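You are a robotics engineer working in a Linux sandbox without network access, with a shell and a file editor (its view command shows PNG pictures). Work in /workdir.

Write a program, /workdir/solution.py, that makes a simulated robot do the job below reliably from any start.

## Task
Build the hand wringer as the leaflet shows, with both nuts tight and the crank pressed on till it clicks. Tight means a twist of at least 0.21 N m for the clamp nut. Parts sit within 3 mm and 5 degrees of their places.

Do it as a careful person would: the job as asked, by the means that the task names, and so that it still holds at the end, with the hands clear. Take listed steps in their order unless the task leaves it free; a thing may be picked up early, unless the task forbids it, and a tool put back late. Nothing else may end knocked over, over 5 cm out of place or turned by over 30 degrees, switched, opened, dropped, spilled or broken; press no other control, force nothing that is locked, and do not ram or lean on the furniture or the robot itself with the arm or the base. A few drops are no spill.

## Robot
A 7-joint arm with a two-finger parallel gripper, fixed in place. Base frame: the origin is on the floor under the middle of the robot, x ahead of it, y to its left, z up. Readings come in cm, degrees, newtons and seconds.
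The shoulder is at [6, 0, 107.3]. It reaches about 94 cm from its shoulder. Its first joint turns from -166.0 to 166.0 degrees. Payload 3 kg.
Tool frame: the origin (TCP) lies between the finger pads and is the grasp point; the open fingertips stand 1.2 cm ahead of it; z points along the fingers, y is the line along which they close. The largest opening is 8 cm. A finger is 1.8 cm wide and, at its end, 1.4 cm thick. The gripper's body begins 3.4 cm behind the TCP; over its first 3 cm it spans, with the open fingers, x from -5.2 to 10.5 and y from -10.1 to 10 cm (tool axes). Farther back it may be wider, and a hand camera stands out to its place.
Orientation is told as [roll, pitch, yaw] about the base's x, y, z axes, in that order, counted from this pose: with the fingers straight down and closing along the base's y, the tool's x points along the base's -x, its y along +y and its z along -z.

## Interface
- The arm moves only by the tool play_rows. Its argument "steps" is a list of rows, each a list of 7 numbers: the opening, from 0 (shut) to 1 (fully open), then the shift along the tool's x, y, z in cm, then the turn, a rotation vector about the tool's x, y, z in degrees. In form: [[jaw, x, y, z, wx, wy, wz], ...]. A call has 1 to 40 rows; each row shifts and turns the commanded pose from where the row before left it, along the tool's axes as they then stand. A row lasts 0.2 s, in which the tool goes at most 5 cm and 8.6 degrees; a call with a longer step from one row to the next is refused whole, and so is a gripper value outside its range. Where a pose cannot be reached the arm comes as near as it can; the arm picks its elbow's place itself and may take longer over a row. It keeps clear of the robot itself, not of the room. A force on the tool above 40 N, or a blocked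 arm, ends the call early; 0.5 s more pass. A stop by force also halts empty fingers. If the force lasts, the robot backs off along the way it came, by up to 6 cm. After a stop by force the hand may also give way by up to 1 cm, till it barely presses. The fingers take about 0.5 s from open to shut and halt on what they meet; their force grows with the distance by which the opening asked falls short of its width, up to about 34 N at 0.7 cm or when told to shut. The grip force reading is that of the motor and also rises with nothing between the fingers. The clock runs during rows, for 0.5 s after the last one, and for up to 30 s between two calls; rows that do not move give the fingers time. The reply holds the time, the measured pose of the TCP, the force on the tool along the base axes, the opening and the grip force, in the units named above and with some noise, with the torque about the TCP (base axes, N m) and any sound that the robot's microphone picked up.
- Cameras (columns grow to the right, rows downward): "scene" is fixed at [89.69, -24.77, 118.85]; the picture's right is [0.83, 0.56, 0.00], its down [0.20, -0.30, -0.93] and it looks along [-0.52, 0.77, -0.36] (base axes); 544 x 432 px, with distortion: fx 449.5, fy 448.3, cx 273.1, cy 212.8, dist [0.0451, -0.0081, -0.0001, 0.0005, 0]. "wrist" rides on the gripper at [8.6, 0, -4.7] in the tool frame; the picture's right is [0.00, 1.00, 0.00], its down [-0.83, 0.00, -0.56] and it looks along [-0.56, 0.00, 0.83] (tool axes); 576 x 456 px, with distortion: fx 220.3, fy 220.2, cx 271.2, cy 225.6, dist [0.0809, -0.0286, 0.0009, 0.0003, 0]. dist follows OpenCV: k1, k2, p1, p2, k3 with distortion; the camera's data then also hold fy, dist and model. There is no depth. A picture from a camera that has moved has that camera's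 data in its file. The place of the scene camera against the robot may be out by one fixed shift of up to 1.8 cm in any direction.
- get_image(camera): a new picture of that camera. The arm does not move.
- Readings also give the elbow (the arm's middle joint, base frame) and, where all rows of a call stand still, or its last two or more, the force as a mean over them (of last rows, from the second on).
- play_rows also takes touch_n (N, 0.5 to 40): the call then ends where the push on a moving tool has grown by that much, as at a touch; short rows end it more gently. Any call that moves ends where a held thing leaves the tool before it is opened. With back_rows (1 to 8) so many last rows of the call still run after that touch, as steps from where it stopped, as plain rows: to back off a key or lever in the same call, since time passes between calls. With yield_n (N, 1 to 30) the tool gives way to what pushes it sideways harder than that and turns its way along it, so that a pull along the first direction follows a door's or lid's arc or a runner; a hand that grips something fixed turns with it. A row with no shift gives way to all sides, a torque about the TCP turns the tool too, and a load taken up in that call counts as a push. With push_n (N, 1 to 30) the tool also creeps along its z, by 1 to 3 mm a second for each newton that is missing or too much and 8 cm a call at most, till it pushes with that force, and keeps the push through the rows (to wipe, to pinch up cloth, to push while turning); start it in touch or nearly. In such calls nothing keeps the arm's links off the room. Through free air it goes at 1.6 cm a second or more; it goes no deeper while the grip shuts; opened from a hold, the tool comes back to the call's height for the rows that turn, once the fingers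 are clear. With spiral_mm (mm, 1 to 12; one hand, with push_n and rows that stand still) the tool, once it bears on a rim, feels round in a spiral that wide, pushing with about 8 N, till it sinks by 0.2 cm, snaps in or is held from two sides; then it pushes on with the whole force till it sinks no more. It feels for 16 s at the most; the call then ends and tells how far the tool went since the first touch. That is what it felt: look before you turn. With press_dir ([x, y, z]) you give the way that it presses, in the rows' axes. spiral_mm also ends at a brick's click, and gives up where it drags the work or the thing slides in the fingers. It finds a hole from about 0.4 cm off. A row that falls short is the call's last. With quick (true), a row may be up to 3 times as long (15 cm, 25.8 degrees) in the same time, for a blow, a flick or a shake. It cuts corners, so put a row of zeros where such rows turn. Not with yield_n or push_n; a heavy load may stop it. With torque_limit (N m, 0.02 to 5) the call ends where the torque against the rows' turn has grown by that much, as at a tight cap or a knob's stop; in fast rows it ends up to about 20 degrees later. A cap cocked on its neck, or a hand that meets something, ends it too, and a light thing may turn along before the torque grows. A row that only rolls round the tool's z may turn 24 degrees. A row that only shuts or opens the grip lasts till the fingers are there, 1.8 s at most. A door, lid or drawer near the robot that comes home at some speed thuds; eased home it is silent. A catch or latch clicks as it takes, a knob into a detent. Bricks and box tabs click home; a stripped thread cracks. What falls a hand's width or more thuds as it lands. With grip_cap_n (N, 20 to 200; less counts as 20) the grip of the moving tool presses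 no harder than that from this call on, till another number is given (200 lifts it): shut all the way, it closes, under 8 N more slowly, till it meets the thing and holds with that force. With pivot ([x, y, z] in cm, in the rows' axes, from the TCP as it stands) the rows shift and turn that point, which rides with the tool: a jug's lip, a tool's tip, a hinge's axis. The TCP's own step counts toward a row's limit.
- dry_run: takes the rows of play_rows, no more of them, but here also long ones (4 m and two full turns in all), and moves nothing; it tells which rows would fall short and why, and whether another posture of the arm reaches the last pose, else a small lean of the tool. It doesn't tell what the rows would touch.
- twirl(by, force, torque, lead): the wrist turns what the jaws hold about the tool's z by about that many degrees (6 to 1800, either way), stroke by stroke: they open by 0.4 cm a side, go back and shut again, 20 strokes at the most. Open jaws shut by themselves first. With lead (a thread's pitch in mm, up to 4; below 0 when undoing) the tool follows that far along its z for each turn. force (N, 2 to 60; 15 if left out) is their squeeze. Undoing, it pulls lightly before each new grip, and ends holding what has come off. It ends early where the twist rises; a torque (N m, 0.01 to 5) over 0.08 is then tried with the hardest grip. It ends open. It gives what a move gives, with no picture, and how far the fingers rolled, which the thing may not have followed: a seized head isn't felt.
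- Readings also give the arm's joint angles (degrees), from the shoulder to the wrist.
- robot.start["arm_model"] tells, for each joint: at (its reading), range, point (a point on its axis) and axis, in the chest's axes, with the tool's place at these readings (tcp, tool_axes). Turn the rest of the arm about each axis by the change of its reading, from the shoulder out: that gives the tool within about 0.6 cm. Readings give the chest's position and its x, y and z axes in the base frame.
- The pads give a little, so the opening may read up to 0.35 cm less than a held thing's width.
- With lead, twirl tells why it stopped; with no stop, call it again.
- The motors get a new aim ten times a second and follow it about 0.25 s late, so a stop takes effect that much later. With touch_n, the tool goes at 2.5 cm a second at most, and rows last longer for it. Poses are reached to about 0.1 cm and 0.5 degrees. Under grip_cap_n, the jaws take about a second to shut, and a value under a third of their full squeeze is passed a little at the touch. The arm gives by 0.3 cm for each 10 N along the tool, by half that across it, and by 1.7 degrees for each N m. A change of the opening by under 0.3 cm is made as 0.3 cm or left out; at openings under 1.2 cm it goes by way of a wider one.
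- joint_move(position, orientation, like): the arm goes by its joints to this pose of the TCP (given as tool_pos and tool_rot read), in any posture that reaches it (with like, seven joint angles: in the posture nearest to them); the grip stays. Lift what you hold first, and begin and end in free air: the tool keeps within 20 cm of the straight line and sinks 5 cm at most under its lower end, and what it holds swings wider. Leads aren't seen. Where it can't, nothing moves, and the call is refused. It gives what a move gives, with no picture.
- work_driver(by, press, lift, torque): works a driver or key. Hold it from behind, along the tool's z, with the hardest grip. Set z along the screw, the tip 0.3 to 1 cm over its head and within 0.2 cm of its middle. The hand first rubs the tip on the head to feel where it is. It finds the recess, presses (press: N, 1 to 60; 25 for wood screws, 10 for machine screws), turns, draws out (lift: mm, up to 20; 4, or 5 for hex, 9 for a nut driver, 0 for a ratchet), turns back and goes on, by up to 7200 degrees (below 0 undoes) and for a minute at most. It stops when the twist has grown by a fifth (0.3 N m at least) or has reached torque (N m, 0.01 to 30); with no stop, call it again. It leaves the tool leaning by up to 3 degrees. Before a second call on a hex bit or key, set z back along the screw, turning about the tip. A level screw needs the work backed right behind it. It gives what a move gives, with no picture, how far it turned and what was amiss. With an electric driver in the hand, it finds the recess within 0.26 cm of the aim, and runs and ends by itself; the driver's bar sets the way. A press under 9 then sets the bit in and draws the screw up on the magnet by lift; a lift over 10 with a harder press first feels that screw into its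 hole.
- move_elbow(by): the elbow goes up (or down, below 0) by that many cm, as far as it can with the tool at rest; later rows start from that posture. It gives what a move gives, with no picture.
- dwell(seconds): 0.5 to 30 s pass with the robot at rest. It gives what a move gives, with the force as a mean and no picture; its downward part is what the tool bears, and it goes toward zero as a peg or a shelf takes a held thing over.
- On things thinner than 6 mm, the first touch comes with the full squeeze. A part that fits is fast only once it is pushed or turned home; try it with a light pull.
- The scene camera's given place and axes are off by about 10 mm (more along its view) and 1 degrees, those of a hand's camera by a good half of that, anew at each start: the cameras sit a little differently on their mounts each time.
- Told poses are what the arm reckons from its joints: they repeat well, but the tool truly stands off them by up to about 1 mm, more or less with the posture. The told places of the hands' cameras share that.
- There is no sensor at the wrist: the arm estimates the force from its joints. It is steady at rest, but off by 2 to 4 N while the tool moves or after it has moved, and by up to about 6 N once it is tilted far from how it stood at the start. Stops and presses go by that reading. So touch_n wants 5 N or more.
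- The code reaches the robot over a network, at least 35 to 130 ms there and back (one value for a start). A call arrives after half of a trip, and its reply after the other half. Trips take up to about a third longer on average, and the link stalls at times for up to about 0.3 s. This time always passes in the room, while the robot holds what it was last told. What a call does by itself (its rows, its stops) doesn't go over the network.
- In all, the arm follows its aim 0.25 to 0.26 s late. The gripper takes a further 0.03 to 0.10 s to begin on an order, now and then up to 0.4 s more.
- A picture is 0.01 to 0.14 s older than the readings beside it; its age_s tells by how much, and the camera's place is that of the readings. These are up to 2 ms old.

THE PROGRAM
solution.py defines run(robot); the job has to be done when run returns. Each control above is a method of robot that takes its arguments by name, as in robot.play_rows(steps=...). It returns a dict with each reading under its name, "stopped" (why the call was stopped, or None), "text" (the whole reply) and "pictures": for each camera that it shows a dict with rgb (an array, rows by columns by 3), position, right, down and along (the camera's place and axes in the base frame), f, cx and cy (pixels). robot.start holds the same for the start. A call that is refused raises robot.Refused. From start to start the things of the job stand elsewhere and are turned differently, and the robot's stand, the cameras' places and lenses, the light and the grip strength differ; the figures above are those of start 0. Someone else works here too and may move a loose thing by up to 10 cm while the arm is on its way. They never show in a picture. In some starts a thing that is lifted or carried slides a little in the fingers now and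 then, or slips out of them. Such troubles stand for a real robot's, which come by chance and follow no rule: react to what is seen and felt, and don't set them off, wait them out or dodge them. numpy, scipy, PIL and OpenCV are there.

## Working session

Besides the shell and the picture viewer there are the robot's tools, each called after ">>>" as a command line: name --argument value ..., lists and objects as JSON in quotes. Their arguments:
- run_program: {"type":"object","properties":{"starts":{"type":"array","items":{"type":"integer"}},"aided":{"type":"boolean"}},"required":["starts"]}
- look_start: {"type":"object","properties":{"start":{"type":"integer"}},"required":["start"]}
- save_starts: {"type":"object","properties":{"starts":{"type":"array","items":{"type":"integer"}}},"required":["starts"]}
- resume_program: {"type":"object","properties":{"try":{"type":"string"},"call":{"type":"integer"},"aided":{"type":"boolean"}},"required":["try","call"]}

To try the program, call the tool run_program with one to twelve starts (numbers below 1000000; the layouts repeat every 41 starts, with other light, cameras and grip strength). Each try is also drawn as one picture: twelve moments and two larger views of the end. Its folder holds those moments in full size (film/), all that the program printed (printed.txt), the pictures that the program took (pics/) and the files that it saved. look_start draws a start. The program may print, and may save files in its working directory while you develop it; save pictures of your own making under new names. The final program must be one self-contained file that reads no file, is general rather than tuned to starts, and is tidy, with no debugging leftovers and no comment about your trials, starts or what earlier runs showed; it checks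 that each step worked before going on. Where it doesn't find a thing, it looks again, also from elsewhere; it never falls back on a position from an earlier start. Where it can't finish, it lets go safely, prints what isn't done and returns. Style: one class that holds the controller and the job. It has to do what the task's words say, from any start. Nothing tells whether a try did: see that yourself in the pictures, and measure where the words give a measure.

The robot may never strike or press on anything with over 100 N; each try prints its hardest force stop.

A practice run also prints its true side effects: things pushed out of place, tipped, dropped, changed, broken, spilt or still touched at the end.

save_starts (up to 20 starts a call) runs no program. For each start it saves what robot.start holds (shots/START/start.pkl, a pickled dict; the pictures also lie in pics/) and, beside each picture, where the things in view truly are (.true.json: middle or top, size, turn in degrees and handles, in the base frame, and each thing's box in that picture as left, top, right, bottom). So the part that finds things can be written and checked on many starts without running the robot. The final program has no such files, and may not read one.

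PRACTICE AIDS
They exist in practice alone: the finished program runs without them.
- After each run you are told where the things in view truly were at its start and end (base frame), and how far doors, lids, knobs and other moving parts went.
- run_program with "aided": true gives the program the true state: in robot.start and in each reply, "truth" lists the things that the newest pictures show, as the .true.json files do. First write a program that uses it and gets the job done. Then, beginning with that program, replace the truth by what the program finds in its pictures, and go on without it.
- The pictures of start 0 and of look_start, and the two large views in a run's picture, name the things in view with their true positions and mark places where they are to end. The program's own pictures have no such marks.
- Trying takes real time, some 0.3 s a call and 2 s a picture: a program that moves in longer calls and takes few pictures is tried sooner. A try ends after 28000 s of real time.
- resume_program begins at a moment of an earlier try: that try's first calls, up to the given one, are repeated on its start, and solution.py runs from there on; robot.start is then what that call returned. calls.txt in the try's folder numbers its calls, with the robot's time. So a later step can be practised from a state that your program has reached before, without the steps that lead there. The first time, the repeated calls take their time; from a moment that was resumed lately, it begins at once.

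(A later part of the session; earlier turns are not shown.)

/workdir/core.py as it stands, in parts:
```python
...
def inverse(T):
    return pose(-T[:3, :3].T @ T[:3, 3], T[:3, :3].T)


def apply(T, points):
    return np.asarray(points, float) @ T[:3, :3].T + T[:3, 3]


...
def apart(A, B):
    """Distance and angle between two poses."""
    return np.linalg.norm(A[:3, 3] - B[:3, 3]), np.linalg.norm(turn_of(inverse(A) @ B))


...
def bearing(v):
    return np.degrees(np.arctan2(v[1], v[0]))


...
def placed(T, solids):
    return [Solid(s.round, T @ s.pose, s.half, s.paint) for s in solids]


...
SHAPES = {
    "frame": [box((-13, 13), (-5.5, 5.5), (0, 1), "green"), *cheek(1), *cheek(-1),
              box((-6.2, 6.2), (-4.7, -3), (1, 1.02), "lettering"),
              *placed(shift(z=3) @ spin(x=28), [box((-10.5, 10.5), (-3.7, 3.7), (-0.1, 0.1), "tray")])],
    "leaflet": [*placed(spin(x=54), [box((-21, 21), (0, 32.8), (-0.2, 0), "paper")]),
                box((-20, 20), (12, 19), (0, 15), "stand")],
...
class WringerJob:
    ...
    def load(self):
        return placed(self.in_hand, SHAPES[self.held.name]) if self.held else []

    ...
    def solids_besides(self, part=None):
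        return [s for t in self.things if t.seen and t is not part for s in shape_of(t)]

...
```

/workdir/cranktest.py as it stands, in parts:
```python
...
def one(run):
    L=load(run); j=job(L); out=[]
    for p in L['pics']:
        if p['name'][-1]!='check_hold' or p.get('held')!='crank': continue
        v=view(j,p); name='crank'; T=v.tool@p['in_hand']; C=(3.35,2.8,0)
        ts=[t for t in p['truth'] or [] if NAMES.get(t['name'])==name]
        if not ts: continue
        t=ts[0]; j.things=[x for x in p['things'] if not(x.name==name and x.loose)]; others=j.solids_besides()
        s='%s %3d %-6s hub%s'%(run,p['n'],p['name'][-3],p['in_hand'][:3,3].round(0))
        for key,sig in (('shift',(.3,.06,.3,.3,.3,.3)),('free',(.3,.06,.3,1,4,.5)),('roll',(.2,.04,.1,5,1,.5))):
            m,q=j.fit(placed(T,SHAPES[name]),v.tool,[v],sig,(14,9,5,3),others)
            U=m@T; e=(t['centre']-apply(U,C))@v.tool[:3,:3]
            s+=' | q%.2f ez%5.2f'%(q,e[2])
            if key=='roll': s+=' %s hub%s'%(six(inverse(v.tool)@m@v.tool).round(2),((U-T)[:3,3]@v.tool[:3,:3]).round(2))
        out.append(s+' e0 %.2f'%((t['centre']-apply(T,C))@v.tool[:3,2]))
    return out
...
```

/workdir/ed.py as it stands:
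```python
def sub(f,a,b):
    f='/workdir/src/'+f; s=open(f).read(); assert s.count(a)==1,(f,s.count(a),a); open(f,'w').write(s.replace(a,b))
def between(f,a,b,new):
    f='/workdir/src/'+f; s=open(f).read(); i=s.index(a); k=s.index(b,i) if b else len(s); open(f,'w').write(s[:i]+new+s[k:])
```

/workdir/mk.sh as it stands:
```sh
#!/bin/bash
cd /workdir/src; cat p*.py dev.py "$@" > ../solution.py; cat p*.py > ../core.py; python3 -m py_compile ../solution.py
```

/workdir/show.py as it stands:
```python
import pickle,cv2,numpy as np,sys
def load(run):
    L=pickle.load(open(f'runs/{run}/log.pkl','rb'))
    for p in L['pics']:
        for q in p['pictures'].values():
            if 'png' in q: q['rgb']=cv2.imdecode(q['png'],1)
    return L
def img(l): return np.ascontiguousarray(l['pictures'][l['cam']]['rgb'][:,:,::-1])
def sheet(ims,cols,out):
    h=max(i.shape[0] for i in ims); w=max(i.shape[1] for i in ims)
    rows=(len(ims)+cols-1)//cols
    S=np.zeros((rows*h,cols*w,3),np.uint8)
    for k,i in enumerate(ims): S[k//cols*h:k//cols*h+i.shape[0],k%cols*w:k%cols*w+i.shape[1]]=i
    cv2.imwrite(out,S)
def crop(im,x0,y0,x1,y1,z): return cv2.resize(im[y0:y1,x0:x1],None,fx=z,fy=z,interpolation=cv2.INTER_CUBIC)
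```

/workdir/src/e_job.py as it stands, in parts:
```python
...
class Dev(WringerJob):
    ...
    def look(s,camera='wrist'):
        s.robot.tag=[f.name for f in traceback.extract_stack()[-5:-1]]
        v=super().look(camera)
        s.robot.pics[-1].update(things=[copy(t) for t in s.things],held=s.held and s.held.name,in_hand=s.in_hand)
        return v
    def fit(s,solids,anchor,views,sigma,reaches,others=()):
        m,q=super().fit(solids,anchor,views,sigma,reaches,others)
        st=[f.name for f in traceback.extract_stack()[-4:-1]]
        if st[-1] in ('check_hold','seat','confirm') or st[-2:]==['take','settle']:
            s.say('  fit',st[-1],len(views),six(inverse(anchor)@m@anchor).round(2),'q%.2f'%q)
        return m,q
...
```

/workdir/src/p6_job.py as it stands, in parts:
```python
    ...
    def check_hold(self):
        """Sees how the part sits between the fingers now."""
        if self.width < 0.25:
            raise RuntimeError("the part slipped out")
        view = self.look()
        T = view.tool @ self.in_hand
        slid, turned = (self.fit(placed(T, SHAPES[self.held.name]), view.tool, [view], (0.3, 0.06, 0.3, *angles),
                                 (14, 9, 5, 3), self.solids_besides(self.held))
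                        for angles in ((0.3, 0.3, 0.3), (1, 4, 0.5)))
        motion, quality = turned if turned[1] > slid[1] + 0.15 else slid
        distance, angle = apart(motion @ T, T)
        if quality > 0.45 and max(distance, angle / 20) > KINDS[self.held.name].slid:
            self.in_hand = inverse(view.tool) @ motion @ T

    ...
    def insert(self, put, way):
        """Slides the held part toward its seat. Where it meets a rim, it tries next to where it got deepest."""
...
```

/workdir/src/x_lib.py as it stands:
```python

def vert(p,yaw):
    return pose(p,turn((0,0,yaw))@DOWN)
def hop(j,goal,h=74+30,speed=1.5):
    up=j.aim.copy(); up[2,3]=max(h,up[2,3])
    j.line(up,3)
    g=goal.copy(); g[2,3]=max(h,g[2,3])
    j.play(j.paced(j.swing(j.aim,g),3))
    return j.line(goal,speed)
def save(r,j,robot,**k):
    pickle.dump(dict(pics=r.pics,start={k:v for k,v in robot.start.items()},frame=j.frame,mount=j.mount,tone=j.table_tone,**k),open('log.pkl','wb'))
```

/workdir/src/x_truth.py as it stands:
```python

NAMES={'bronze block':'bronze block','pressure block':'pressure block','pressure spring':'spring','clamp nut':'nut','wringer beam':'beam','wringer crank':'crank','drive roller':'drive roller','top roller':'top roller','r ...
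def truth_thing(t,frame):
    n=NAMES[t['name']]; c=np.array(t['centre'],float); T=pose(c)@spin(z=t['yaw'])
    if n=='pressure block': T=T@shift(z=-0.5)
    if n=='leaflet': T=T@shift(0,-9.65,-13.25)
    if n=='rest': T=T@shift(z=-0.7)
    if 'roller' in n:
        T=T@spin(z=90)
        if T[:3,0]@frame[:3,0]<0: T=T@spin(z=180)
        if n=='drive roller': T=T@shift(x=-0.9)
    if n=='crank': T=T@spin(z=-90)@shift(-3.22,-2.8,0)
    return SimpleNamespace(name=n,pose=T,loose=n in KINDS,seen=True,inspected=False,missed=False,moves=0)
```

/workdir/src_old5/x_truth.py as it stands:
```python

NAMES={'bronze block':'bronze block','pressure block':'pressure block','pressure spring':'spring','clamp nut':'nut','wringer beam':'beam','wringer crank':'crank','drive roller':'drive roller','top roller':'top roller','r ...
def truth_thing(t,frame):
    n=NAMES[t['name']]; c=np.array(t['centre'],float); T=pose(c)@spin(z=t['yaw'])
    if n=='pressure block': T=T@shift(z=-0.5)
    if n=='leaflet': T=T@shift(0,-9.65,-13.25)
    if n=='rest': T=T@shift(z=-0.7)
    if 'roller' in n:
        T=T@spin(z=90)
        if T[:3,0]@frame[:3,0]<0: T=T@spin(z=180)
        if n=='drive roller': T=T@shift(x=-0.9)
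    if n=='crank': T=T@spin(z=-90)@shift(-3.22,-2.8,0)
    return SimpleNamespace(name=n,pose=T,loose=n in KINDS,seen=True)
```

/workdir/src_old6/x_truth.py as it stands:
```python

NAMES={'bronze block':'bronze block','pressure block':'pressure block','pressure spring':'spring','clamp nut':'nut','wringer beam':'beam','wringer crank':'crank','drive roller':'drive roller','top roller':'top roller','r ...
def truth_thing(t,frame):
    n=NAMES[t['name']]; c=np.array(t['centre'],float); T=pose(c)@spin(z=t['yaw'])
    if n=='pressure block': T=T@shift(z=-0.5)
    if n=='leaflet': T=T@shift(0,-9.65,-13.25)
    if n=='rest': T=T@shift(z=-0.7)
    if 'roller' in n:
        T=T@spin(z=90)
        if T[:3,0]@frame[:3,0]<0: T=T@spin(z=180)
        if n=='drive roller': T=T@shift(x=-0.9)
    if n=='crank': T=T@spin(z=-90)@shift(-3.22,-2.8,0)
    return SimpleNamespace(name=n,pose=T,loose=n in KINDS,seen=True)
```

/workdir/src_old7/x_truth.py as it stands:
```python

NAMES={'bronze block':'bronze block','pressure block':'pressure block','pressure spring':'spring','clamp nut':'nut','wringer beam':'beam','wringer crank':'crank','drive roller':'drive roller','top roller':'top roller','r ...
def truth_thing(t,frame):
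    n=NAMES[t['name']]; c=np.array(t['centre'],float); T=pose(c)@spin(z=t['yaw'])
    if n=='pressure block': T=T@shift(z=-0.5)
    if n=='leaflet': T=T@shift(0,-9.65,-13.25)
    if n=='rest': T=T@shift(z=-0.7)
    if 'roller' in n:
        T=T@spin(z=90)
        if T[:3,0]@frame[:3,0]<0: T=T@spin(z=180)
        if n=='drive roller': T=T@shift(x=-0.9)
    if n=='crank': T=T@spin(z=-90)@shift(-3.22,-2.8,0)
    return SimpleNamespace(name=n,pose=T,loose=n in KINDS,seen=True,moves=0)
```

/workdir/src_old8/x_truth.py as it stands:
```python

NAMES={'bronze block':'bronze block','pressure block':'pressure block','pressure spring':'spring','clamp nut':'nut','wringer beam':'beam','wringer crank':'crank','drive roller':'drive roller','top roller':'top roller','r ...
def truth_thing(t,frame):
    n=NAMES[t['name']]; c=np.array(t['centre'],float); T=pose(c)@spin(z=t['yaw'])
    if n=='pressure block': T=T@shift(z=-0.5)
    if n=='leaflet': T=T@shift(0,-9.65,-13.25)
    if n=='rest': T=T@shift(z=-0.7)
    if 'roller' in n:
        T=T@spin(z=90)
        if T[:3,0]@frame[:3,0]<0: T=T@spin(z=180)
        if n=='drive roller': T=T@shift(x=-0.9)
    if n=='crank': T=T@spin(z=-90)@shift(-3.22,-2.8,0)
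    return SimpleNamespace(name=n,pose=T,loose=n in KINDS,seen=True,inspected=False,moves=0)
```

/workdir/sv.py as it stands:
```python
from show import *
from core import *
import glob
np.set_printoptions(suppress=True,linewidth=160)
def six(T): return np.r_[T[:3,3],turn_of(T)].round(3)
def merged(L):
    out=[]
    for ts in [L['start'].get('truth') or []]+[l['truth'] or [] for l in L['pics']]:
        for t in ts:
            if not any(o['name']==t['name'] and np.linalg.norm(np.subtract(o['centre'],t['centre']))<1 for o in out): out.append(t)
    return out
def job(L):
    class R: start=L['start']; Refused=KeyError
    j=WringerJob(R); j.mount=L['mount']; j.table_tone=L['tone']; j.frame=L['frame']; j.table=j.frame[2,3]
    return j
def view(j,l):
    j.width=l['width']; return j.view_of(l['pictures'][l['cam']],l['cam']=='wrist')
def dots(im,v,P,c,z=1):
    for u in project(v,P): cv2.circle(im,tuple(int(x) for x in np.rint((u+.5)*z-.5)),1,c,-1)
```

```bash
cd /workdir; sed -i "s/('roll',(.2,.04,.1,5,1,.5))/('roll',(.3,.06,.3,5,3,.5))/; s/('free',(.3,.06,.3,1,4,.5)),//" cranktest.py; python3 cranktest.py 2>&1 | grep -v 'hub\[ *-\?[01]\. ' | cut -c1-170
```

```text
032_start10 282 take   hub[-5.  6.  0.] | q0.64 ez-0.02 | q0.64 ez-0.02 [ 0.25 -0.01 -0.    0.49 -0.6   0.34] hub[ 0.21 -0.04 -0.01] e0 -0.01
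032_start10 306 take   hub[-5.  6.  0.] | q0.73 ez 0.10 | q0.76 ez 0.08 [ 0.2   0.   -0.26  0.5   0.33 -0.11] hub[ 0.22  0.01 -0.18] e0 -0.14
032_start10 308 carry  hub[-5.  6.  0.] | q0.57 ez 0.30 | q0.70 ez 0.03 [-0.09  0.01  0.13  4.81 -0.45  0.13] hub[-0.11 -0.03  0.56] e0 0.39
035_start12 280 take   hub[-5.  6.  0.] | q0.68 ez 0.01 | q0.69 ez 0.01 [ 0.05 -0.01 -0.12  0.41 -0.12  0.32] hub[ 0.02 -0.05 -0.1 ] e0 -0.10
035_start12 282 carry  hub[-5.  6.  0.] | q0.70 ez-0.01 | q0.71 ez-0.00 [ 0.06 -0.02 -0.14  0.34  0.09  0.29] hub[ 0.03 -0.04 -0.1 ] e0 -0.12
035_start15 325 carry  hub[ 5. -6.  1.] | q0.79 ez 0.03 | q0.84 ez 0.04 [-0.03 -0.01  0.   -1.99  1.64  0.24] hub[0.02 0.04 0.05] e0 0.09
035_start20 319 take   hub[3. 2. 1.] | q0.78 ez-0.11 | q0.81 ez-0.09 [ 0.04 -0.01  0.02 -0.52  0.03 -0.58] hub[ 0.06 -0.02 -0.  ] e0 -0.06
035_start20 321 carry  hub[3. 2. 1.] | q0.81 ez-0.10 | q0.81 ez-0.08 [ 0.05 -0.    0.01  0.05  0.36 -0.49] hub[ 0.07 -0.03 -0.  ] e0 -0.07
035_start20 334 take   hub[-5.  6.  0.] | q0.64 ez-0.00 | q0.64 ez-0.01 [ 0.08  0.   -0.09  0.62 -0.72  0.32] hub[ 0.04 -0.03 -0.09] e0 -0.09
035_start20 336 carry  hub[-5.  6.  0.] | q0.71 ez 0.06 | q0.72 ez 0.06 [ 0.08  0.01 -0.09  0.42 -0.6   0.28] hub[ 0.04 -0.02 -0.1 ] e0 -0.03
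035_start21 273 take   hub[-5.  6.  0.] | q0.56 ez-0.03 | q0.55 ez-0.03 [ 0.12  0.05 -0.07  0.3  -0.27  0.63] hub[ 0.06 -0.01 -0.06] e0 -0.09
035_start21 275 carry  hub[-5.  6.  0.] | q0.64 ez 0.04 | q0.64 ez 0.05 [ 0.14  0.06 -0.08  0.16 -0.12  0.59] hub[ 0.08  0.   -0.08] e0 -0.03
035_start22 342 take   hub[-5.  6.  0.] | q0.70 ez-0.03 | q0.71 ez-0.01 [ 0.17  0.04 -0.07  0.23  0.23  0.66] hub[ 0.11 -0.02 -0.02] e0 -0.06
035_start22 345 carry  hub[-5.  6.  0.] | q0.56 ez 0.23 | q0.73 ez 0.04 [ 0.15  0.07 -0.07  4.15  0.92  0.23] hub[0.14 0.01 0.41] e0 0.20
035_start23 397 take   hub[-5.  6.  0.] | q0.55 ez-0.01 | q0.53 ez-0.01 [ 0.2  -0.08 -0.12  0.58  0.13 -0.06] hub[ 0.21 -0.07 -0.05] e0 -0.10
035_start23 399 carry  hub[-5.  6.  0.] | q0.52 ez 0.16 | q0.63 ez 0.01 [0.   0.01 0.01 2.86 0.5  0.23] hub[-0.02 -0.03  0.33] e0 0.17
037_start21 163 take   hub[-5.  6.  0.] | q0.51 ez-0.02 | q0.56 ez-0.00 [ 0.1   0.05 -0.08  0.32 -0.28  0.68] hub[ 0.03 -0.02 -0.07] e0 -0.08
037_start21 165 carry  hub[-5.  6.  0.] | q0.64 ez 0.02 | q0.64 ez 0.02 [ 0.12  0.06 -0.1   0.21 -0.21  0.66] hub[ 0.05 -0.   -0.09] e0 -0.07
038_start25 272 take   hub[ 5. -6.  1.] | q0.86 ez 0.07 | q0.85 ez 0.07 [-0.04  0.02 -0.11  0.03  0.    0.48] hub[ 0.01  0.06 -0.12] e0 -0.04
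038_start25 274 carry  hub[ 5. -6.  1.] | q0.83 ez 0.05 | q0.80 ez 0.05 [-0.04  0.02 -0.12  0.    0.19  0.44] hub[ 0.01  0.06 -0.13] e0 -0.07
038_start26 292 take   hub[-5.  6.  0.] | q0.60 ez 0.03 | q0.60 ez 0.06 [ 0.31 -0.   -0.09  0.42  0.64  0.42] hub[ 0.27 -0.04  0.01] e0 0.01
038_start26 294 carry  hub[-5.  6.  0.] | q0.78 ez-0.02 | q0.81 ez-0.01 [ 0.04  0.01 -0.04  0.25  0.36  0.15] hub[ 0.02 -0.    0.02] e0 -0.03
038_start27 304 take   hub[-5.  6.  0.] | q0.67 ez 0.04 | q0.67 ez 0.02 [ 0.06  0.01 -0.15  0.23 -0.19 -0.24] hub[ 0.08  0.03 -0.15] e0 -0.12
038_start27 306 carry  hub[-5.  6.  0.] | q0.57 ez 0.17 | q0.71 ez 0.01 [-0.06  0.    0.06  3.41  0.65  0.11] hub[-0.06 -0.03  0.45] e0 0.25
038_start28 320 take   hub[ 5. -6.  1.] | q0.88 ez 0.04 | q0.88 ez 0.04 [ 0.    0.02 -0.08  0.68 -0.17  0.04] hub[ 0.01  0.01 -0.13] e0 -0.07
038_start28 323 carry  hub[ 5. -6.  1.] | q0.84 ez 0.03 | q0.83 ez 0.03 [ 0.03  0.   -0.1   0.32  0.06  0.06] hub[ 0.04  0.   -0.14] e0 -0.09
038_start29 299 take   hub[-5.  6.  0.] | q0.61 ez 0.06 | q0.60 ez 0.06 [ 0.2  -0.02 -0.13  0.72 -0.32  0.52] hub[ 0.14 -0.07 -0.09] e0 -0.04
038_start29 301 carry  hub[-5.  6.  0.] | q0.70 ez 0.09 | q0.69 ez 0.08 [ 0.01  0.    0.    0.58 -0.31  0.2 ] hub[-0.01 -0.01  0.03] e0 0.10
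038_start30 296 take   hub[ 5. -6.  1.] | q0.84 ez-0.02 | q0.83 ez-0.02 [ 0.02  0.03 -0.1   0.   -0.11  0.33] hub[ 0.05  0.06 -0.1 ] e0 -0.12
038_start30 298 carry  hub[ 5. -6.  1.] | q0.81 ez 0.01 | q0.81 ez 0.02 [ 0.02  0.02 -0.11 -0.32  0.55  0.37] hub[ 0.07  0.06 -0.12] e0 -0.09
```

```bash
cd /workdir; cat > /tmp/t4.py <<'EOF'
import sys; sys.path.insert(0,'/workdir')
from ed import *
between('p6_job.py',"        view = self.look()\n        T = view.tool @ self.in_hand","        distance, angle = apart(motion @ T, T)",
'''        view = self.look()
        T = view.tool @ self.in_hand
        wobble, lead = ((5, 3, 0.5), 0.05) if self.held.name == "crank" else ((1, 4, 0.5), 0.15)
        slid, turned = (self.fit(placed(T, SHAPES[self.held.name]), view.tool, [view], (0.3, 0.06, 0.3, *angles),
                                 (14, 9, 5, 3), self.solids_besides(self.held))
                        for angles in ((0.3, 0.3, 0.3), wobble))
        motion, quality = turned if turned[1] > slid[1] + lead else slid
''')
sub('p6_job.py','"""Sees how the part sits between the fingers now."""','"""Sees how the part sits between the fingers now. The crank can also roll on its round handle."""')
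EOF
python3 /tmp/t4.py; ./mk.sh x_lib.py x_truth.py e_job.py
```

```text
(no output)
```

>>> run_program --starts '[32,33,34,36,37,38,40,42]' --aided true

```text
start 32: the program ran to its end; ended at 1091 s after 320 calls; force stops 0; side effects: none; picture: runs/039_start32/film.png
truly, at the start (base frame, cm): drive roller middle [36.0, 36.2, 76.7], turned -128.0 degrees; top roller middle [31.4, 31.7, 76.7], turned -128.0 degrees; bronze block middle [50.6, 56.5, 75.1], turned -176.0 degrees; pressure block middle [17.7, 43.6, 75.4], turned -113.0 degrees; pressure spring middle [50.3, 14.3, 75.2], turned 2.0 degrees; bronze block middle [60.0, 34.3, 75.1], turned -127.0 degrees; pressure block middle [61.7, 27.7, 75.4], turned 67.0 degrees; pressure spring middle [45.1, 18.3, 75.2], turned -51.0 degrees; wringer beam middle [12.6, 66.4, 74.6], turned -163.0 degrees; clamp nut middle [80.5, 29.4, 74.8], turned -86.0 degrees; clamp nut middle [54.8, 50.1, 74.8], turned -41.0 degrees; wringer crank middle [29.6, 57.7, 75.0], turned 40.0 degrees
truly, at the end (base frame, cm): drive roller middle [46.6, 45.4, 82.4], turned -135.0 degrees; top roller middle [46.0, 46.0, 86.1], turned 45.0 degrees; bronze block middle [38.1, 53.8, 80.5], turned 135.0 degrees; pressure block middle [38.2, 53.7, 88.3], turned -45.0 degrees; pressure spring middle [53.7, 38.2, 89.9], turned 162.0 degrees; bronze block middle [53.7, 38.2, 80.5], turned 135.0 degrees; pressure block middle [53.8, 38.2, 88.3], turned -45.0 degrees; pressure spring middle [38.1, 53.7, 89.9], turned 98.0 degrees; wringer beam middle [46.7, 46.6, 91.9], turned -45.0 degrees; clamp nut middle [39.6, 55.2, 93.3], turned 69.0 degrees; clamp nut middle [55.2, 39.7, 93.3], turned 107.0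 degrees; wringer crank middle [57.1, 35.0, 79.6], turned 46.0 degrees
The wringer is built.

start 33: the program ran to its end; ended at 1005 s after 308 calls; force stops 0; side effects: none; picture: runs/039_start33/film.png
truly, at the start (base frame, cm): drive roller middle [53.0, 6.6, 76.7], turned -173.0 degrees; top roller middle [46.5, 6.7, 76.7], turned -173.0 degrees; bronze block middle [49.0, 29.8, 75.1], turned 54.0 degrees; pressure block middle [64.1, 50.8, 75.4], turned -173.0 degrees; pressure spring middle [85.4, -17.0, 75.2], turned -70.0 degrees; bronze block middle [64.5, -7.9, 75.1], turned 40.0 degrees; pressure block middle [76.4, 3.0, 75.4], turned -9.0 degrees; pressure spring middle [84.7, -11.2, 75.2], turned 7.0 degrees; wringer beam middle [57.6, 38.9, 74.6], turned -2.0 degrees; clamp nut middle [70.0, -12.7, 74.8], turned 42.0 degrees; clamp nut middle [76.0, -3.0, 74.8], turned -115.0 degrees; wringer crank middle [76.1, 32.0, 75.0], turned -7.0 degrees; roller rest middle [49.5, 7.1, 74.7], turned -83.0 degrees
truly, at the end (base frame, cm): drive roller middle [65.1, 9.1, 82.4], turned 180.0 degrees; top roller middle [65.0, 10.1, 86.1], turned 0.0 degrees; bronze block middle [65.0, 21.0, 80.5], turned 90.0 degrees; pressure block middle [65.0, -1.0, 88.3], turned 90.0 degrees; pressure spring middle [64.9, -0.9, 89.9], turned 80.0 degrees; bronze block middle [65.0, -1.0, 80.5], turned 90.0 degrees; pressure block middle [65.0, 21.1, 88.4], turned -90.0 degrees; pressure spring middle [65.0, 21.1, 90.0], turned 148.0 degrees; wringer beam middle [66.0, 10.1, 91.9], turned -90.0 degrees; clamp nut middle [67.1, -1.0, 93.3], turned 9.0 degrees; clamp nut middle [67.1, 21.0, 93.3], turned -7.0 degrees; wringer crank middle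 [65.0, -5.8, 79.6], turned 179.0 degrees
The wringer is built.

start 34: the program ran to its end; ended at 1082 s after 335 calls; force stops 0; side effects: none; picture: runs/039_start34/film.png
truly, at the start (base frame, cm): drive roller middle [46.5, 13.4, 76.7], turned 173.0 degrees; top roller middle [40.3, 15.0, 76.7], turned 173.0 degrees; bronze block middle [47.3, 33.7, 75.1], turned -45.0 degrees; pressure block middle [69.8, 6.8, 75.4], turned 98.0 degrees; pressure spring middle [52.1, -30.4, 75.2], turned -30.0 degrees; bronze block middle [66.2, -22.4, 75.1], turned 169.0 degrees; pressure block middle [59.2, -10.4, 75.4], turned -84.0 degrees; pressure spring middle [58.1, -21.4, 75.2], turned -170.0 degrees; wringer beam middle [63.7, 46.9, 74.6], turned -7.0 degrees; clamp nut middle [51.3, -13.4, 74.8], turned -169.0 degrees; clamp nut middle [64.5, -8.4, 74.8], turned -84.0 degrees; wringer crank middle [60.8, 32.5, 75.0], turned -31.0 degrees; roller rest middle [43.3, 14.7, 74.7], turned -97.0 degrees
truly, at the end (base frame, cm): drive roller middle [60.1, 9.1, 82.4], turned -180.0 degrees; top roller middle [60.0, 10.1, 86.1], turned 0.0 degrees; bronze block middle [60.0, 21.0, 80.5], turned 90.0 degrees; pressure block middle [60.0, -1.0, 88.3], turned -90.0 degrees; pressure spring middle [59.9, -0.9, 89.9], turned 151.0 degrees; bronze block middle [60.0, -1.0, 80.5], turned 90.0 degrees; pressure block middle [60.0, 21.1, 88.4], turned 90.0 degrees; pressure spring middle [60.0, 21.1, 90.0], turned -15.0 degrees; wringer beam middle [61.1, 10.1, 91.9], turned -90.0 degrees; clamp nut middle [62.1, -1.0, 93.3], turned -171.0 degrees; clamp nut middle [62.1, 21.0, 93.3], turned -95.0 degrees; wringer crank middle [60.1, -5.8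, 79.6], turned 1.0 degrees; wringer leaflet middle [88.8, 7.2, 87.3], turned -95.0 degrees
nut: the grip missed
crank: stopped in row 6: the held thing left the tool; the commanded pose is now the measured one
crank: stopped in row 5: the held thing left the tool; the commanded pose is now the measured one
The wringer is built.

start 36: the program ran to its end; ended at 939 s after 299 calls; force stops 0; side effects: none; picture: runs/039_start36/film.png
truly, at the start (base frame, cm): drive roller middle [27.9, 40.3, 76.7], turned -132.0 degrees; top roller middle [22.9, 36.1, 76.7], turned -132.0 degrees; bronze block middle [46.2, 56.2, 75.1], turned -154.0 degrees; pressure block middle [11.5, 47.5, 75.4], turned -177.0 degrees; pressure spring middle [28.7, 47.2, 75.2], turned 17.0 degrees; bronze block middle [49.1, 36.0, 75.1], turned -8.0 degrees; pressure block middle [55.1, 38.3, 75.4], turned -129.0 degrees; pressure spring middle [51.1, 47.6, 75.2], turned 24.0 degrees; wringer beam middle [-1.1, 70.5, 74.6], turned -132.0 degrees; clamp nut middle [68.4, 46.3, 74.8], turned -30.0 degrees; clamp nut middle [40.5, 21.9, 74.8], turned -156.0 degrees; wringer crank middle [16.3, 62.9, 75.0], turned 17.0 degrees
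truly, at the end (base frame, cm): drive roller middle [36.0, 48.9, 82.4], turned -135.0 degrees; top roller middle [35.4, 49.4, 86.1], turned 45.0 degrees; bronze block middle [27.5, 57.3, 80.5], turned 135.0 degrees; pressure block middle [27.6, 57.2, 88.3], turned -45.0 degrees; pressure spring middle [27.6, 57.3, 89.9], turned 16.0 degrees; bronze block middle [43.1, 41.7, 80.5], turned -45.0 degrees; pressure block middle [43.1, 41.7, 88.3], turned 135.0 degrees; pressure spring middle [43.2, 41.6, 89.9], turned 167.0 degrees; wringer beam middle [36.0, 50.2, 91.9], turned -45.0 degrees; clamp nut middle [44.6, 43.2, 93.3], turned -32.0 degrees; clamp nut middle [29.1, 58.8, 93.3], turned -173.0 degrees; wringer crank middle [46.5, 38.5, 79.6], turned 45.0 degrees
The wringer is built.

start 37: the program ran to its end; ended at 1024 s after 284 calls; force stops 0; side effects: none; picture: runs/039_start37/film.png
truly, at the start (base frame, cm): drive roller middle [48.8, 11.1, 76.7], turned 178.0 degrees; top roller middle [42.4, 12.3, 76.7], turned 178.0 degrees; bronze block middle [39.4, 30.4, 75.1], turned 84.0 degrees; pressure block middle [70.4, 18.0, 75.4], turned -77.0 degrees; pressure spring middle [42.2, -17.0, 75.2], turned -89.0 degrees; bronze block middle [42.5, -3.4, 75.1], turned -83.0 degrees; pressure block middle [61.6, -15.1, 75.4], turned 4.0 degrees; pressure spring middle [65.9, -9.9, 75.2], turned -161.0 degrees; wringer beam middle [60.9, 49.6, 74.6], turned -80.0 degrees; clamp nut middle [70.5, -5.8, 74.8], turned 31.0 degrees; clamp nut middle [70.8, -17.3, 74.8], turned 134.0 degrees; wringer crank middle [65.2, 31.9, 75.0], turned -2.0 degrees
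truly, at the end (base frame, cm): drive roller middle [60.0, 9.1, 82.4], turned 180.0 degrees; top roller middle [60.1, 10.1, 86.1], turned 0.0 degrees; bronze block middle [60.0, 21.0, 80.5], turned 90.0 degrees; pressure block middle [60.0, 21.1, 88.4], turned -90.0 degrees; pressure spring middle [59.9, -0.9, 89.9], turned 78.0 degrees; bronze block middle [60.0, -1.0, 80.5], turned -90.0 degrees; pressure block middle [60.0, -1.0, 88.3], turned -90.0 degrees; pressure spring middle [60.0, 21.1, 90.0], turned -116.0 degrees; wringer beam middle [61.1, 10.1, 91.9], turned -90.0 degrees; clamp nut middle [62.1, 21.0, 93.3], turned -166.0 degrees; clamp nut middle [62.1, -1.0, 93.3], turned 130.0 degrees; wringer crank middle [60.1, -5.7, 79.6], turned 0.0 degrees; wringer leaflet middle [85.9, 5.3, 87.3], turned -94.0 degrees
The wringer is built.

start 38: the program ran to its end; ended at 1090 s after 301 calls; force stops 0; side effects: none; picture: runs/039_start38/film.png
truly, at the start (base frame, cm): drive roller middle [40.2, -31.8, 76.7], turned 132.0 degrees; top roller middle [36.6, -26.4, 76.7], turned 132.0 degrees; bronze block middle [63.3, -15.9, 75.1], turned 82.0 degrees; pressure block middle [60.0, -22.4, 75.4], turned 157.0 degrees; pressure spring middle [59.3, -49.4, 75.2], turned 89.0 degrees; bronze block middle [34.9, -55.5, 75.1], turned 69.0 degrees; pressure block middle [21.6, -35.6, 75.4], turned -3.0 degrees; pressure spring middle [25.6, -55.1, 75.2], turned 79.0 degrees; wringer beam middle [80.6, -19.1, 74.6], turned -61.0 degrees; clamp nut middle [66.4, -40.6, 74.8], turned 160.0 degrees; clamp nut middle [19.2, -51.6, 74.8], turned 106.0 degrees; wringer crank middle [66.2, -29.6, 75.0], turned -53.0 degrees
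truly, at the end (base frame, cm): drive roller middle [48.9, -43.1, 82.4], turned 135.0 degrees; top roller middle [49.4, -42.5, 86.1], turned -45.0 degrees; pressure block middle [57.2, -34.7, 88.3], turned 45.0 degrees; bronze block middle [41.7, -50.2, 80.5], turned 45.0 degrees; pressure block middle [41.7, -50.2, 88.4], turned 45.0 degrees; pressure spring middle [41.6, -50.3, 90.0], turned -118.0 degrees; wringer beam middle [50.2, -43.2, 91.9], turned -135.0 degrees; clamp nut middle [58.8, -36.1, 93.3], turned -66.0 degrees; clamp nut middle [43.2, -51.7, 93.3], turned 87.0 degrees; wringer crank middle [38.4, -53.5, 79.6], turned 132.0 degrees; wringer leaflet middle [59.8, -68.5, 87.3], turned -140.0 degrees
bronze block: the part is not where it lay
The wringer is built.

start 40: the program ran to its end; ended at 1084 s after 311 calls; force stops 0; side effects: none; picture: runs/039_start40/film.png
truly, at the start (base frame, cm): drive roller middle [42.7, -36.8, 76.7], turned 148.0 degrees; top roller middle [37.7, -32.7, 76.7], turned 148.0 degrees; bronze block middle [61.1, -23.5, 75.1], turned -16.0 degrees; pressure block middle [59.2, -15.4, 75.4], turned -10.0 degrees; pressure spring middle [57.9, -53.7, 75.2], turned 160.0 degrees; bronze block middle [32.9, -65.0, 75.1], turned 102.0 degrees; pressure block middle [46.3, -65.0, 75.4], turned -33.0 degrees; pressure spring middle [28.0, -57.3, 75.2], turned 107.0 degrees; wringer beam middle [82.2, -23.5, 74.6], turned -75.0 degrees; clamp nut middle [30.5, -48.9, 74.8], turned -174.0 degrees; clamp nut middle [37.3, -68.1, 74.8], turned 71.0 degrees; wringer crank middle [66.1, -30.6, 75.0], turned -67.0 degrees; roller rest middle [40.3, -34.3, 74.7], turned -122.0 degrees
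truly, at the end (base frame, cm): drive roller middle [52.5, -46.6, 82.4], turned 135.0 degrees; top roller middle [53.0, -45.9, 86.1], turned -45.0 degrees; bronze block middle [60.8, -38.1, 80.5], turned 45.0 degrees; pressure block middle [45.3, -53.7, 88.3], turned 45.0 degrees; pressure spring middle [60.9, -38.1, 89.9], turned 143.0 degrees; bronze block middle [45.3, -53.7, 80.5], turned 45.0 degrees; pressure block middle [60.8, -38.1, 88.3], turned -135.0 degrees; pressure spring middle [45.3, -53.6, 89.9], turned -89.0 degrees; wringer beam middle [53.9, -46.7, 91.9], turned -135.0 degrees; clamp nut middle [62.3, -39.7, 93.3], turned 179.0 degrees; clamp nut middle [46.8, -55.2, 93.3], turned 42.0 degrees; wringer crank middle [42.0, -57.1, 79.6], turned -45.0 degrees; wringer leaflet middle [72.4, -61.0, 87.3], turned -135.0 degrees
bronze block: the part is not where it lay
spring: something is in the way
The wringer is built.

start 42: the program ran to its end; ended at 1143 s after 313 calls; force stops 0; side effects: none; picture: runs/039_start42/film.png
truly, at the start (base frame, cm): drive roller middle [39.7, 43.5, 76.7], turned -132.0 degrees; top roller middle [34.8, 39.3, 76.7], turned -132.0 degrees; bronze block middle [20.0, 47.1, 75.1], turned 6.0 degrees; pressure block middle [26.7, 57.8, 75.4], turned 162.0 degrees; pressure spring middle [56.9, 43.9, 75.2], turned -83.0 degrees; bronze block middle [55.2, 30.6, 75.1], turned 146.0 degrees; pressure block middle [45.5, 26.3, 75.4], turned 108.0 degrees; pressure spring middle [56.7, 24.9, 75.2], turned 15.0 degrees; wringer beam middle [20.0, 83.5, 74.6], turned -55.0 degrees; clamp nut middle [68.6, 33.6, 74.8], turned 168.0 degrees; clamp nut middle [61.5, 39.5, 74.8], turned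 28.0 degrees; wringer crank middle [31.8, 64.7, 75.0], turned 40.0 degrees; roller rest middle [36.8, 41.5, 74.7], turned -42.0 degrees
truly, at the end (base frame, cm): drive roller middle [46.6, 52.5, 82.4], turned -135.0 degrees; top roller middle [46.0, 53.0, 86.1], turned 45.0 degrees; bronze block middle [38.1, 60.8, 80.5], turned -45.0 degrees; pressure block middle [38.2, 60.8, 88.3], turned -45.0 degrees; pressure spring middle [38.2, 60.8, 89.9], turned 152.0 degrees; bronze block middle [53.7, 45.3, 80.5], turned 135.0 degrees; pressure block middle [53.7, 45.3, 88.3], turned 135.0 degrees; pressure spring middle [53.7, 45.4, 89.9], turned 170.0 degrees; wringer beam middle [46.7, 53.8, 91.9], turned -45.0 degrees; clamp nut middle [55.2, 46.8, 93.3], turned 172.0 degrees; clamp nut middle [39.6, 62.3, 93.3], turned -135.0 degrees; wringer crank middle [57.1, 42.0, 79.6], turned 50.0 degrees; wringer leaflet middle [61.0, 72.0, 87.3], turned -57.0 degrees
crank: the grip missed
The wringer is built.
```

```bash
cd /workdir; grep -B5 -A8 "grip missed" runs/039_start34/log.txt | cut -c1-200; echo; grep -A60 "STEP crank call" runs/039_start42/log.txt | cut -c1-220; echo; grep -B6 -A8 "in the way" runs/039_start40/log.txt | cut -c1-200; grep seated runs/039_start38/log.txt
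```

```text
[219 655]   painted 1730 0.93
[219 655]   seated truth-seat [ 0.01 -0.04 -0.01] tilt0
[219 655] STEP nut call 219
[219 655] take nut [18.4  4.5  0.8] lean 0 w 3.0 jaw 5.0 q3 66 plan_seating cpu 42
[223 668]   fit settle 1 [ 0.02 -0.15  0.    0.    0.   -0.  ] q0.75
nut: the grip missed
[234 689] inspect nut [25.1  3.1  0.8] tilt 0
[240 707]    pose_at views 3
[240 707]    -> True [25.11  3.08  0.78] tilt 0 truth-est [ 0.   -0.02  0.01] tilt0
[240 707] take nut [25.1  3.1  0.8] lean 0 w 3.0 jaw 5.0 q3 35 plan_seating cpu 47
[244 721]   fit settle 1 [-0.08 -0.03  0.    0.    0.    0.  ] q0.79
[249 728]   hold w 2.92 truth-est (tool) [-0.05 -0.01  0.03] tilt0
[251 735]   hold w 2.89 truth-est (tool) [-0.04  0.05  0.04] tilt0
[254 739]   touch 6 at [-11.     2.12  20.6 ] F [-1.   2.2  2.1]

[267 1030] STEP crank call 267
[267 1030] take crank [-21.8  -4.3   1. ] lean 0 w 2.0 jaw 4.0 q3 0 plan_setting_down cpu 86
[271 1042]   fit settle 1 [ 0.02  0.01 -0.01  0.   -0.01 -0.24] q0.85
[271 1042]   fit settle 2 [ 0.   -0.   -0.    0.   -0.    0.03] q0.88
crank: the grip missed
[280 1061] inspect crank [-31.   -0.3   1. ] tilt 0
[286 1076]    pose_at views 3
[286 1076]    -> True [-30.99  -0.25   1.01] tilt 0 truth-est [-0.05 -0.03 -0.01] tilt90
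[286 1076] take crank [-31.   -0.2   1. ] lean 0 w 2.0 jaw 4.0 q3 0 plan_seating cpu 89
[292 1093]   fit settle 1 [ 0.06 -0.03  0.    0.   -0.   -0.37] q0.93
[292 1093]   fit settle 2 [-0.   -0.    0.    0.   -0.   -0.01] q0.92
[297 1101]   hold w 1.96 truth-est (tool) [-0.07  0.03 -0.1 ] tilt90
[300 1111]   hold w 1.96 truth-est (tool) [-0.09  0.   -0.02] tilt90
  #304 play_rows {'steps': 21, 'touch_n': 8} t 1121.1 p [62.34, 44.63, 82.7] [-0.1, -0.2, 135.0] F [2.5, 0.3, -2.2] M [0.09, -0.04, -0.12] w 1.96 30.8 q [40, 47, -2, 84, 2, 48, -98] heard: snap snap
[304 1121]   touch 8 at [12.42  0.02  8.34] F [ 1.6  2.  -2.2]
[308 1125]   painted 3049 0.94
[308 1125]   seated truth-seat [0.03 0.08 0.03] tilt90
[308 1125] STEP crank's last turn call 308
[312 1139]   painted 2660 0.99
[312 1139]   seated truth-seat [0.03 0.05 0.03] tilt90
The wringer is built.

[169 424]   seated truth-seat [0.02 0.02 0.01] tilt1
[169 424] STEP spring call 169
[169 424] take spring [2.  8.9 1.2] lean 0 w 1.5 jaw 3.5 q3 32 plan_seating cpu 76
[173 434]   fit settle 1 [-0.06 -0.04 -0.    0.    0.    0.  ] q0.80
[175 438]   touch 6 at [2.11 9.   2.78] F [ 0.9 -0.5  0.4]
[176 439]   touch 8 at [2.1  9.02 2.47] F [-1.1 -1.8  0.8]
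spring: something is in the way
[177 441] take spring [2.1 8.9 1.2] lean 0 w 1.5 jaw 3.5 q3 32 plan_seating cpu 78
[179 443]   fit settle 1 [-0.01  0.02 -0.    0.   -0.    0.  ] q0.82
[181 447]   touch 6 at [2.1  9.02 2.4 ] F [ 0.6 -0.9  0.6]
[185 451]   hold w 1.42 truth-est (tool) [-0.1   0.01  0.15] tilt1
[187 456]   hold w 1.42 truth-est (tool) [-0.07  0.06  0.12] tilt1
[190 466]   touch 6 at [-11.02   0.04  16.04] F [-1.5 -0.2  1. ]
[193 469]   painted 84 0.99
[193 469]   seated truth-seat [ 0.03 -0.07  0.01] tilt1
[37 96]   seated truth-seat [ 0.03 -0.04 -0.02] tilt0
[69 166]   seated truth-seat [ 0.03  0.02 -0.02] tilt0
[90 218]   seated truth-seat [0.01 0.03 0.01] tilt90
[108 266]   seated truth-seat [ 0.14 -0.05 -0.04] tilt90
[123 298]   seated truth-seat [0.1  0.03 0.08] tilt0
[139 334]   seated truth-seat [-0.04 -0.05 -0.02] tilt0
[157 372]   seated truth-seat [0.1  0.03 0.08] tilt0
[172 409]   seated truth-seat [ 0.03 -0.12 -0.02] tilt0
[189 446]   seated truth-seat [ 0.06 -0.   -0.02] tilt0
[212 645]   seated truth-seat [ 0.02 -0.02 -0.02] tilt0
[260 982]   seated truth-seat [-0.04 -0.03 -0.02] tilt0
[296 1068]   seated truth-seat [ 0.04 -0.01  0.01] tilt90
[300 1087]   seated truth-seat [ 0.04 -0.04  0.01] tilt90
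```

```bash
cd /workdir; python3 - <<'EOF'
from sv import *
for run in ['039_start42','039_start38','038_start29','039_start36','038_start27']:
    L=load(run); F=L['frame']
    print(run,'frame yaw %.1f'%bearing(F[:3,0]))
    for p in L['pics'][-4:]:
        for t in p['truth'] or []:
            if 'crank' in t['name'] or 'drive' in t['name']:
                print('  ',p['n'],{k:v for k,v in t.items() if k not in('box','boxes')}, apply(inverse(F),t['centre']).round(2))
EOF
```

```text
039_start42 frame yaw -45.0
   297 {'name': 'drive roller', 'centre': [46.6, 52.5, 82.4], 'size': [3.8, 3.8, 26.2], 'yaw': -135.0, 'tilt': 90, 'foot_top_z': [80.2, 84.6]} [0.83 0.06 8.4 ]
   297 {'name': 'wringer crank', 'centre': [28.2, 74.0, 81.1], 'size': [7.7, 2.1, 6.6], 'yaw': 40.0, 'tilt': 90, 'foot_top_z': [79.9, 82.2]} [-27.38   2.28   7.1 ]
   300 {'name': 'drive roller', 'centre': [46.6, 52.5, 82.4], 'size': [3.8, 3.8, 26.2], 'yaw': -135.0, 'tilt': 90, 'foot_top_z': [80.2, 84.6]} [0.83 0.06 8.4 ]
   300 {'name': 'wringer crank', 'centre': [61.8, 41.2, 82.4], 'size': [7.7, 2.1, 6.6], 'yaw': 46.0, 'tilt': 90, 'foot_top_z': [81.3, 83.5]} [19.57  2.8   8.4 ]
   308 {'name': 'drive roller', 'centre': [46.6, 52.5, 82.4], 'size': [3.8, 3.8, 26.2], 'yaw': -135.0, 'tilt': 90, 'foot_top_z': [80.2, 84.6]} [0.83 0.06 8.4 ]
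   308 {'name': 'wringer crank', 'centre': [59.1, 44.0, 82.4], 'size': [7.7, 2.1, 6.6], 'yaw': 45.0, 'tilt': 90, 'foot_top_z': [81.3, 83.4]} [15.68  2.88  8.4 ]
   312 {'name': 'drive roller', 'centre': [46.6, 52.5, 82.4], 'size': [3.8, 3.8, 26.2], 'yaw': -135.0, 'tilt': 90, 'foot_top_z': [80.2, 84.6]} [0.83 0.06 8.4 ]
   312 {'name': 'wringer crank', 'centre': [57.1, 42.0, 79.6], 'size': [7.7, 2.1, 6.6], 'yaw': 50.0, 'tilt': 90, 'foot_top_z': [75.7, 83.4]} [15.68  0.05  5.6 ]
039_start38 frame yaw -135.0
   286 {'name': 'drive roller', 'centre': [48.9, -43.1, 82.4], 'size': [3.8, 3.8, 26.2], 'yaw': 135.0, 'tilt': 90, 'foot_top_z': [80.1, 84.6]} [0.91 0.03 8.38]
   286 {'name': 'wringer crank', 'centre': [63.3, -21.5, 81.1], 'size': [7.7, 2.1, 6.6], 'yaw': -44.0, 'tilt': 90, 'foot_top_z': [80.0, 82.1]} [-24.54  -5.07   7.08]
   289 {'name': 'drive roller', 'centre': [48.9, -43.1, 82.4], 'size': [3.8, 3.8, 26.2], 'yaw': 135.0, 'tilt': 90, 'foot_top_z': [80.1, 84.6]} [0.91 0.03 8.38]
   289 {'name': 'wringer crank', 'centre': [37.6, -58.3, 82.3], 'size': [7.7, 2.1, 6.6], 'yaw': -45.0, 'tilt': 90, 'foot_top_z': [81.2, 83.4]} [19.65  2.79  8.28]
   296 {'name': 'drive roller', 'centre': [48.9, -43.1, 82.4], 'size': [3.8, 3.8, 26.2], 'yaw': 135.0, 'tilt': 90, 'foot_top_z': [80.1, 84.6]} [0.91 0.03 8.38]
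   296 {'name': 'wringer crank', 'centre': [40.4, -55.5, 82.4], 'size': [7.7, 2.1, 6.6], 'yaw': -45.0, 'tilt': 90, 'foot_top_z': [81.3, 83.4]} [15.69  2.79  8.38]
   300 {'name': 'drive roller', 'centre': [48.9, -43.1, 82.4], 'size': [3.8, 3.8, 26.2], 'yaw': 135.0, 'tilt': 90, 'foot_top_z': [80.2, 84.6]} [0.91 0.03 8.38]
   300 {'name': 'wringer crank', 'centre': [38.4, -53.5, 79.6], 'size': [7.7, 2.1, 6.6], 'yaw': 132.0, 'tilt': 90, 'foot_top_z': [75.7, 83.4]} [15.69 -0.04  5.58]
038_start29 frame yaw -90.0
   299 {'name': 'drive roller', 'centre': [70.0, 9.1, 82.4], 'size': [3.8, 3.8, 26.2], 'yaw': 180.0, 'tilt': 90, 'foot_top_z': [80.2, 84.5]} [ 0.89 -0.04  8.39]
   299 {'name': 'wringer crank', 'centre': [60.8, 32.6, 81.1], 'size': [7.7, 2.1, 6.6], 'yaw': -1.0, 'tilt': 90, 'foot_top_z': [80.0, 82.1]} [-22.61  -9.24   7.09]
   301 {'name': 'drive roller', 'centre': [70.0, 9.1, 82.4], 'size': [3.8, 3.8, 26.2], 'yaw': 180.0, 'tilt': 90, 'foot_top_z': [80.2, 84.5]} [ 0.89 -0.04  8.39]
   301 {'name': 'wringer crank', 'centre': [72.8, -9.6, 82.2], 'size': [7.7, 2.1, 6.6], 'yaw': 0.0, 'tilt': 90, 'foot_top_z': [81.1, 83.3]} [19.59  2.76  8.19]
   315 {'name': 'drive roller', 'centre': [70.0, 9.1, 82.4], 'size': [3.8, 3.8, 26.2], 'yaw': 180.0, 'tilt': 90, 'foot_top_z': [80.2, 84.6]} [ 0.89 -0.04  8.39]
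   315 {'name': 'wringer crank', 'centre': [72.8, -5.7, 82.4], 'size': [7.7, 2.1, 6.6], 'yaw': 0.0, 'tilt': 90, 'foot_top_z': [81.3, 83.4]} [15.69  2.76  8.39]
   319 {'name': 'drive roller', 'centre': [70.0, 9.1, 82.4], 'size': [3.8, 3.8, 26.2], 'yaw': 180.0, 'tilt': 90, 'foot_top_z': [80.2, 84.5]} [ 0.89 -0.04  8.39]
   319 {'name': 'wringer crank', 'centre': [70.0, -5.7, 79.6], 'size': [7.7, 2.1, 6.6], 'yaw': 3.0, 'tilt': 90, 'foot_top_z': [75.7, 83.4]} [15.69 -0.04  5.59]
039_start36 frame yaw -45.0
   277 {'name': 'drive roller', 'centre': [36.0, 48.9, 82.4], 'size': [3.8, 3.8, 26.2], 'yaw': -135.0, 'tilt': 90, 'foot_top_z': [80.1, 84.6]} [0.92 0.09 8.38]
   277 {'name': 'wringer crank', 'centre': [16.4, 62.9, 81.1], 'size': [7.7, 2.1, 6.6], 'yaw': 17.0, 'tilt': 90, 'foot_top_z': [80.0, 82.2]} [-22.85  -3.85   7.08]
   279 {'name': 'drive roller', 'centre': [36.0, 48.9, 82.4], 'size': [3.8, 3.8, 26.2], 'yaw': -135.0, 'tilt': 90, 'foot_top_z': [80.1, 84.6]} [0.92 0.09 8.38]
   279 {'name': 'wringer crank', 'centre': [51.2, 37.6, 82.4], 'size': [7.7, 2.1, 6.6], 'yaw': 45.0, 'tilt': 90, 'foot_top_z': [81.4, 83.5]} [19.66  2.83  8.38]
   294 {'name': 'drive roller', 'centre': [36.0, 48.9, 82.4], 'size': [3.8, 3.8, 26.2], 'yaw': -135.0, 'tilt': 90, 'foot_top_z': [80.1, 84.7]} [0.92 0.09 8.38]
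   294 {'name': 'wringer crank', 'centre': [48.4, 40.4, 82.4], 'size': [7.7, 2.1, 6.6], 'yaw': 45.0, 'tilt': 90, 'foot_top_z': [81.3, 83.4]} [15.7   2.83  8.38]
   298 {'name': 'drive roller', 'centre': [36.0, 48.9, 82.4], 'size': [3.8, 3.8, 26.2], 'yaw': -135.0, 'tilt': 90, 'foot_top_z': [80.1, 84.6]} [0.92 0.09 8.38]
   298 {'name': 'wringer crank', 'centre': [46.5, 38.5, 79.6], 'size': [7.7, 2.1, 6.6], 'yaw': 45.0, 'tilt': 90, 'foot_top_z': [75.7, 83.5]} [15.7   0.15  5.58]
038_start27 frame yaw -89.9
   304 {'name': 'drive roller', 'centre': [60.0, -0.9, 82.4], 'size': [3.8, 3.8, 26.2], 'yaw': -180.0, 'tilt': 90, 'foot_top_z': [80.2, 84.6]} [0.9  0.01 8.41]
   304 {'name': 'wringer crank', 'centre': [65.6, 23.8, 81.1], 'size': [7.7, 2.1, 6.6], 'yaw': 11.0, 'tilt': 90, 'foot_top_z': [80.0, 82.1]} [-23.79   5.64   7.11]
   306 {'name': 'drive roller', 'centre': [60.0, -0.9, 82.4], 'size': [3.8, 3.8, 26.2], 'yaw': -180.0, 'tilt': 90, 'foot_top_z': [80.2, 84.6]} [0.9  0.01 8.41]
   306 {'name': 'wringer crank', 'centre': [62.9, -19.5, 82.1], 'size': [7.7, 2.1, 6.6], 'yaw': 0.0, 'tilt': 89, 'foot_top_z': [80.8, 83.4]} [19.5   2.89  8.11]
   373 {'name': 'drive roller', 'centre': [60.0, -0.9, 82.4], 'size': [3.8, 3.8, 26.2], 'yaw': 180.0, 'tilt': 90, 'foot_top_z': [80.2, 84.6]} [0.9  0.01 8.41]
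   373 {'name': 'wringer crank', 'centre': [62.8, -15.7, 82.5], 'size': [7.7, 2.1, 6.6], 'yaw': 0.0, 'tilt': 90, 'foot_top_z': [81.3, 83.8]} [15.7   2.8   8.51]
   377 {'name': 'drive roller', 'centre': [60.0, -0.9, 82.4], 'size': [3.8, 3.8, 26.2], 'yaw': 180.0, 'tilt': 90, 'foot_top_z': [80.2, 84.6]} [0.9  0.01 8.41]
   377 {'name': 'wringer crank', 'centre': [60.2, -15.7, 79.6], 'size': [7.7, 2.1, 6.6], 'yaw': 0.0, 'tilt': 90, 'foot_top_z': [75.7, 83.5]} [15.7   0.2   5.61]
```

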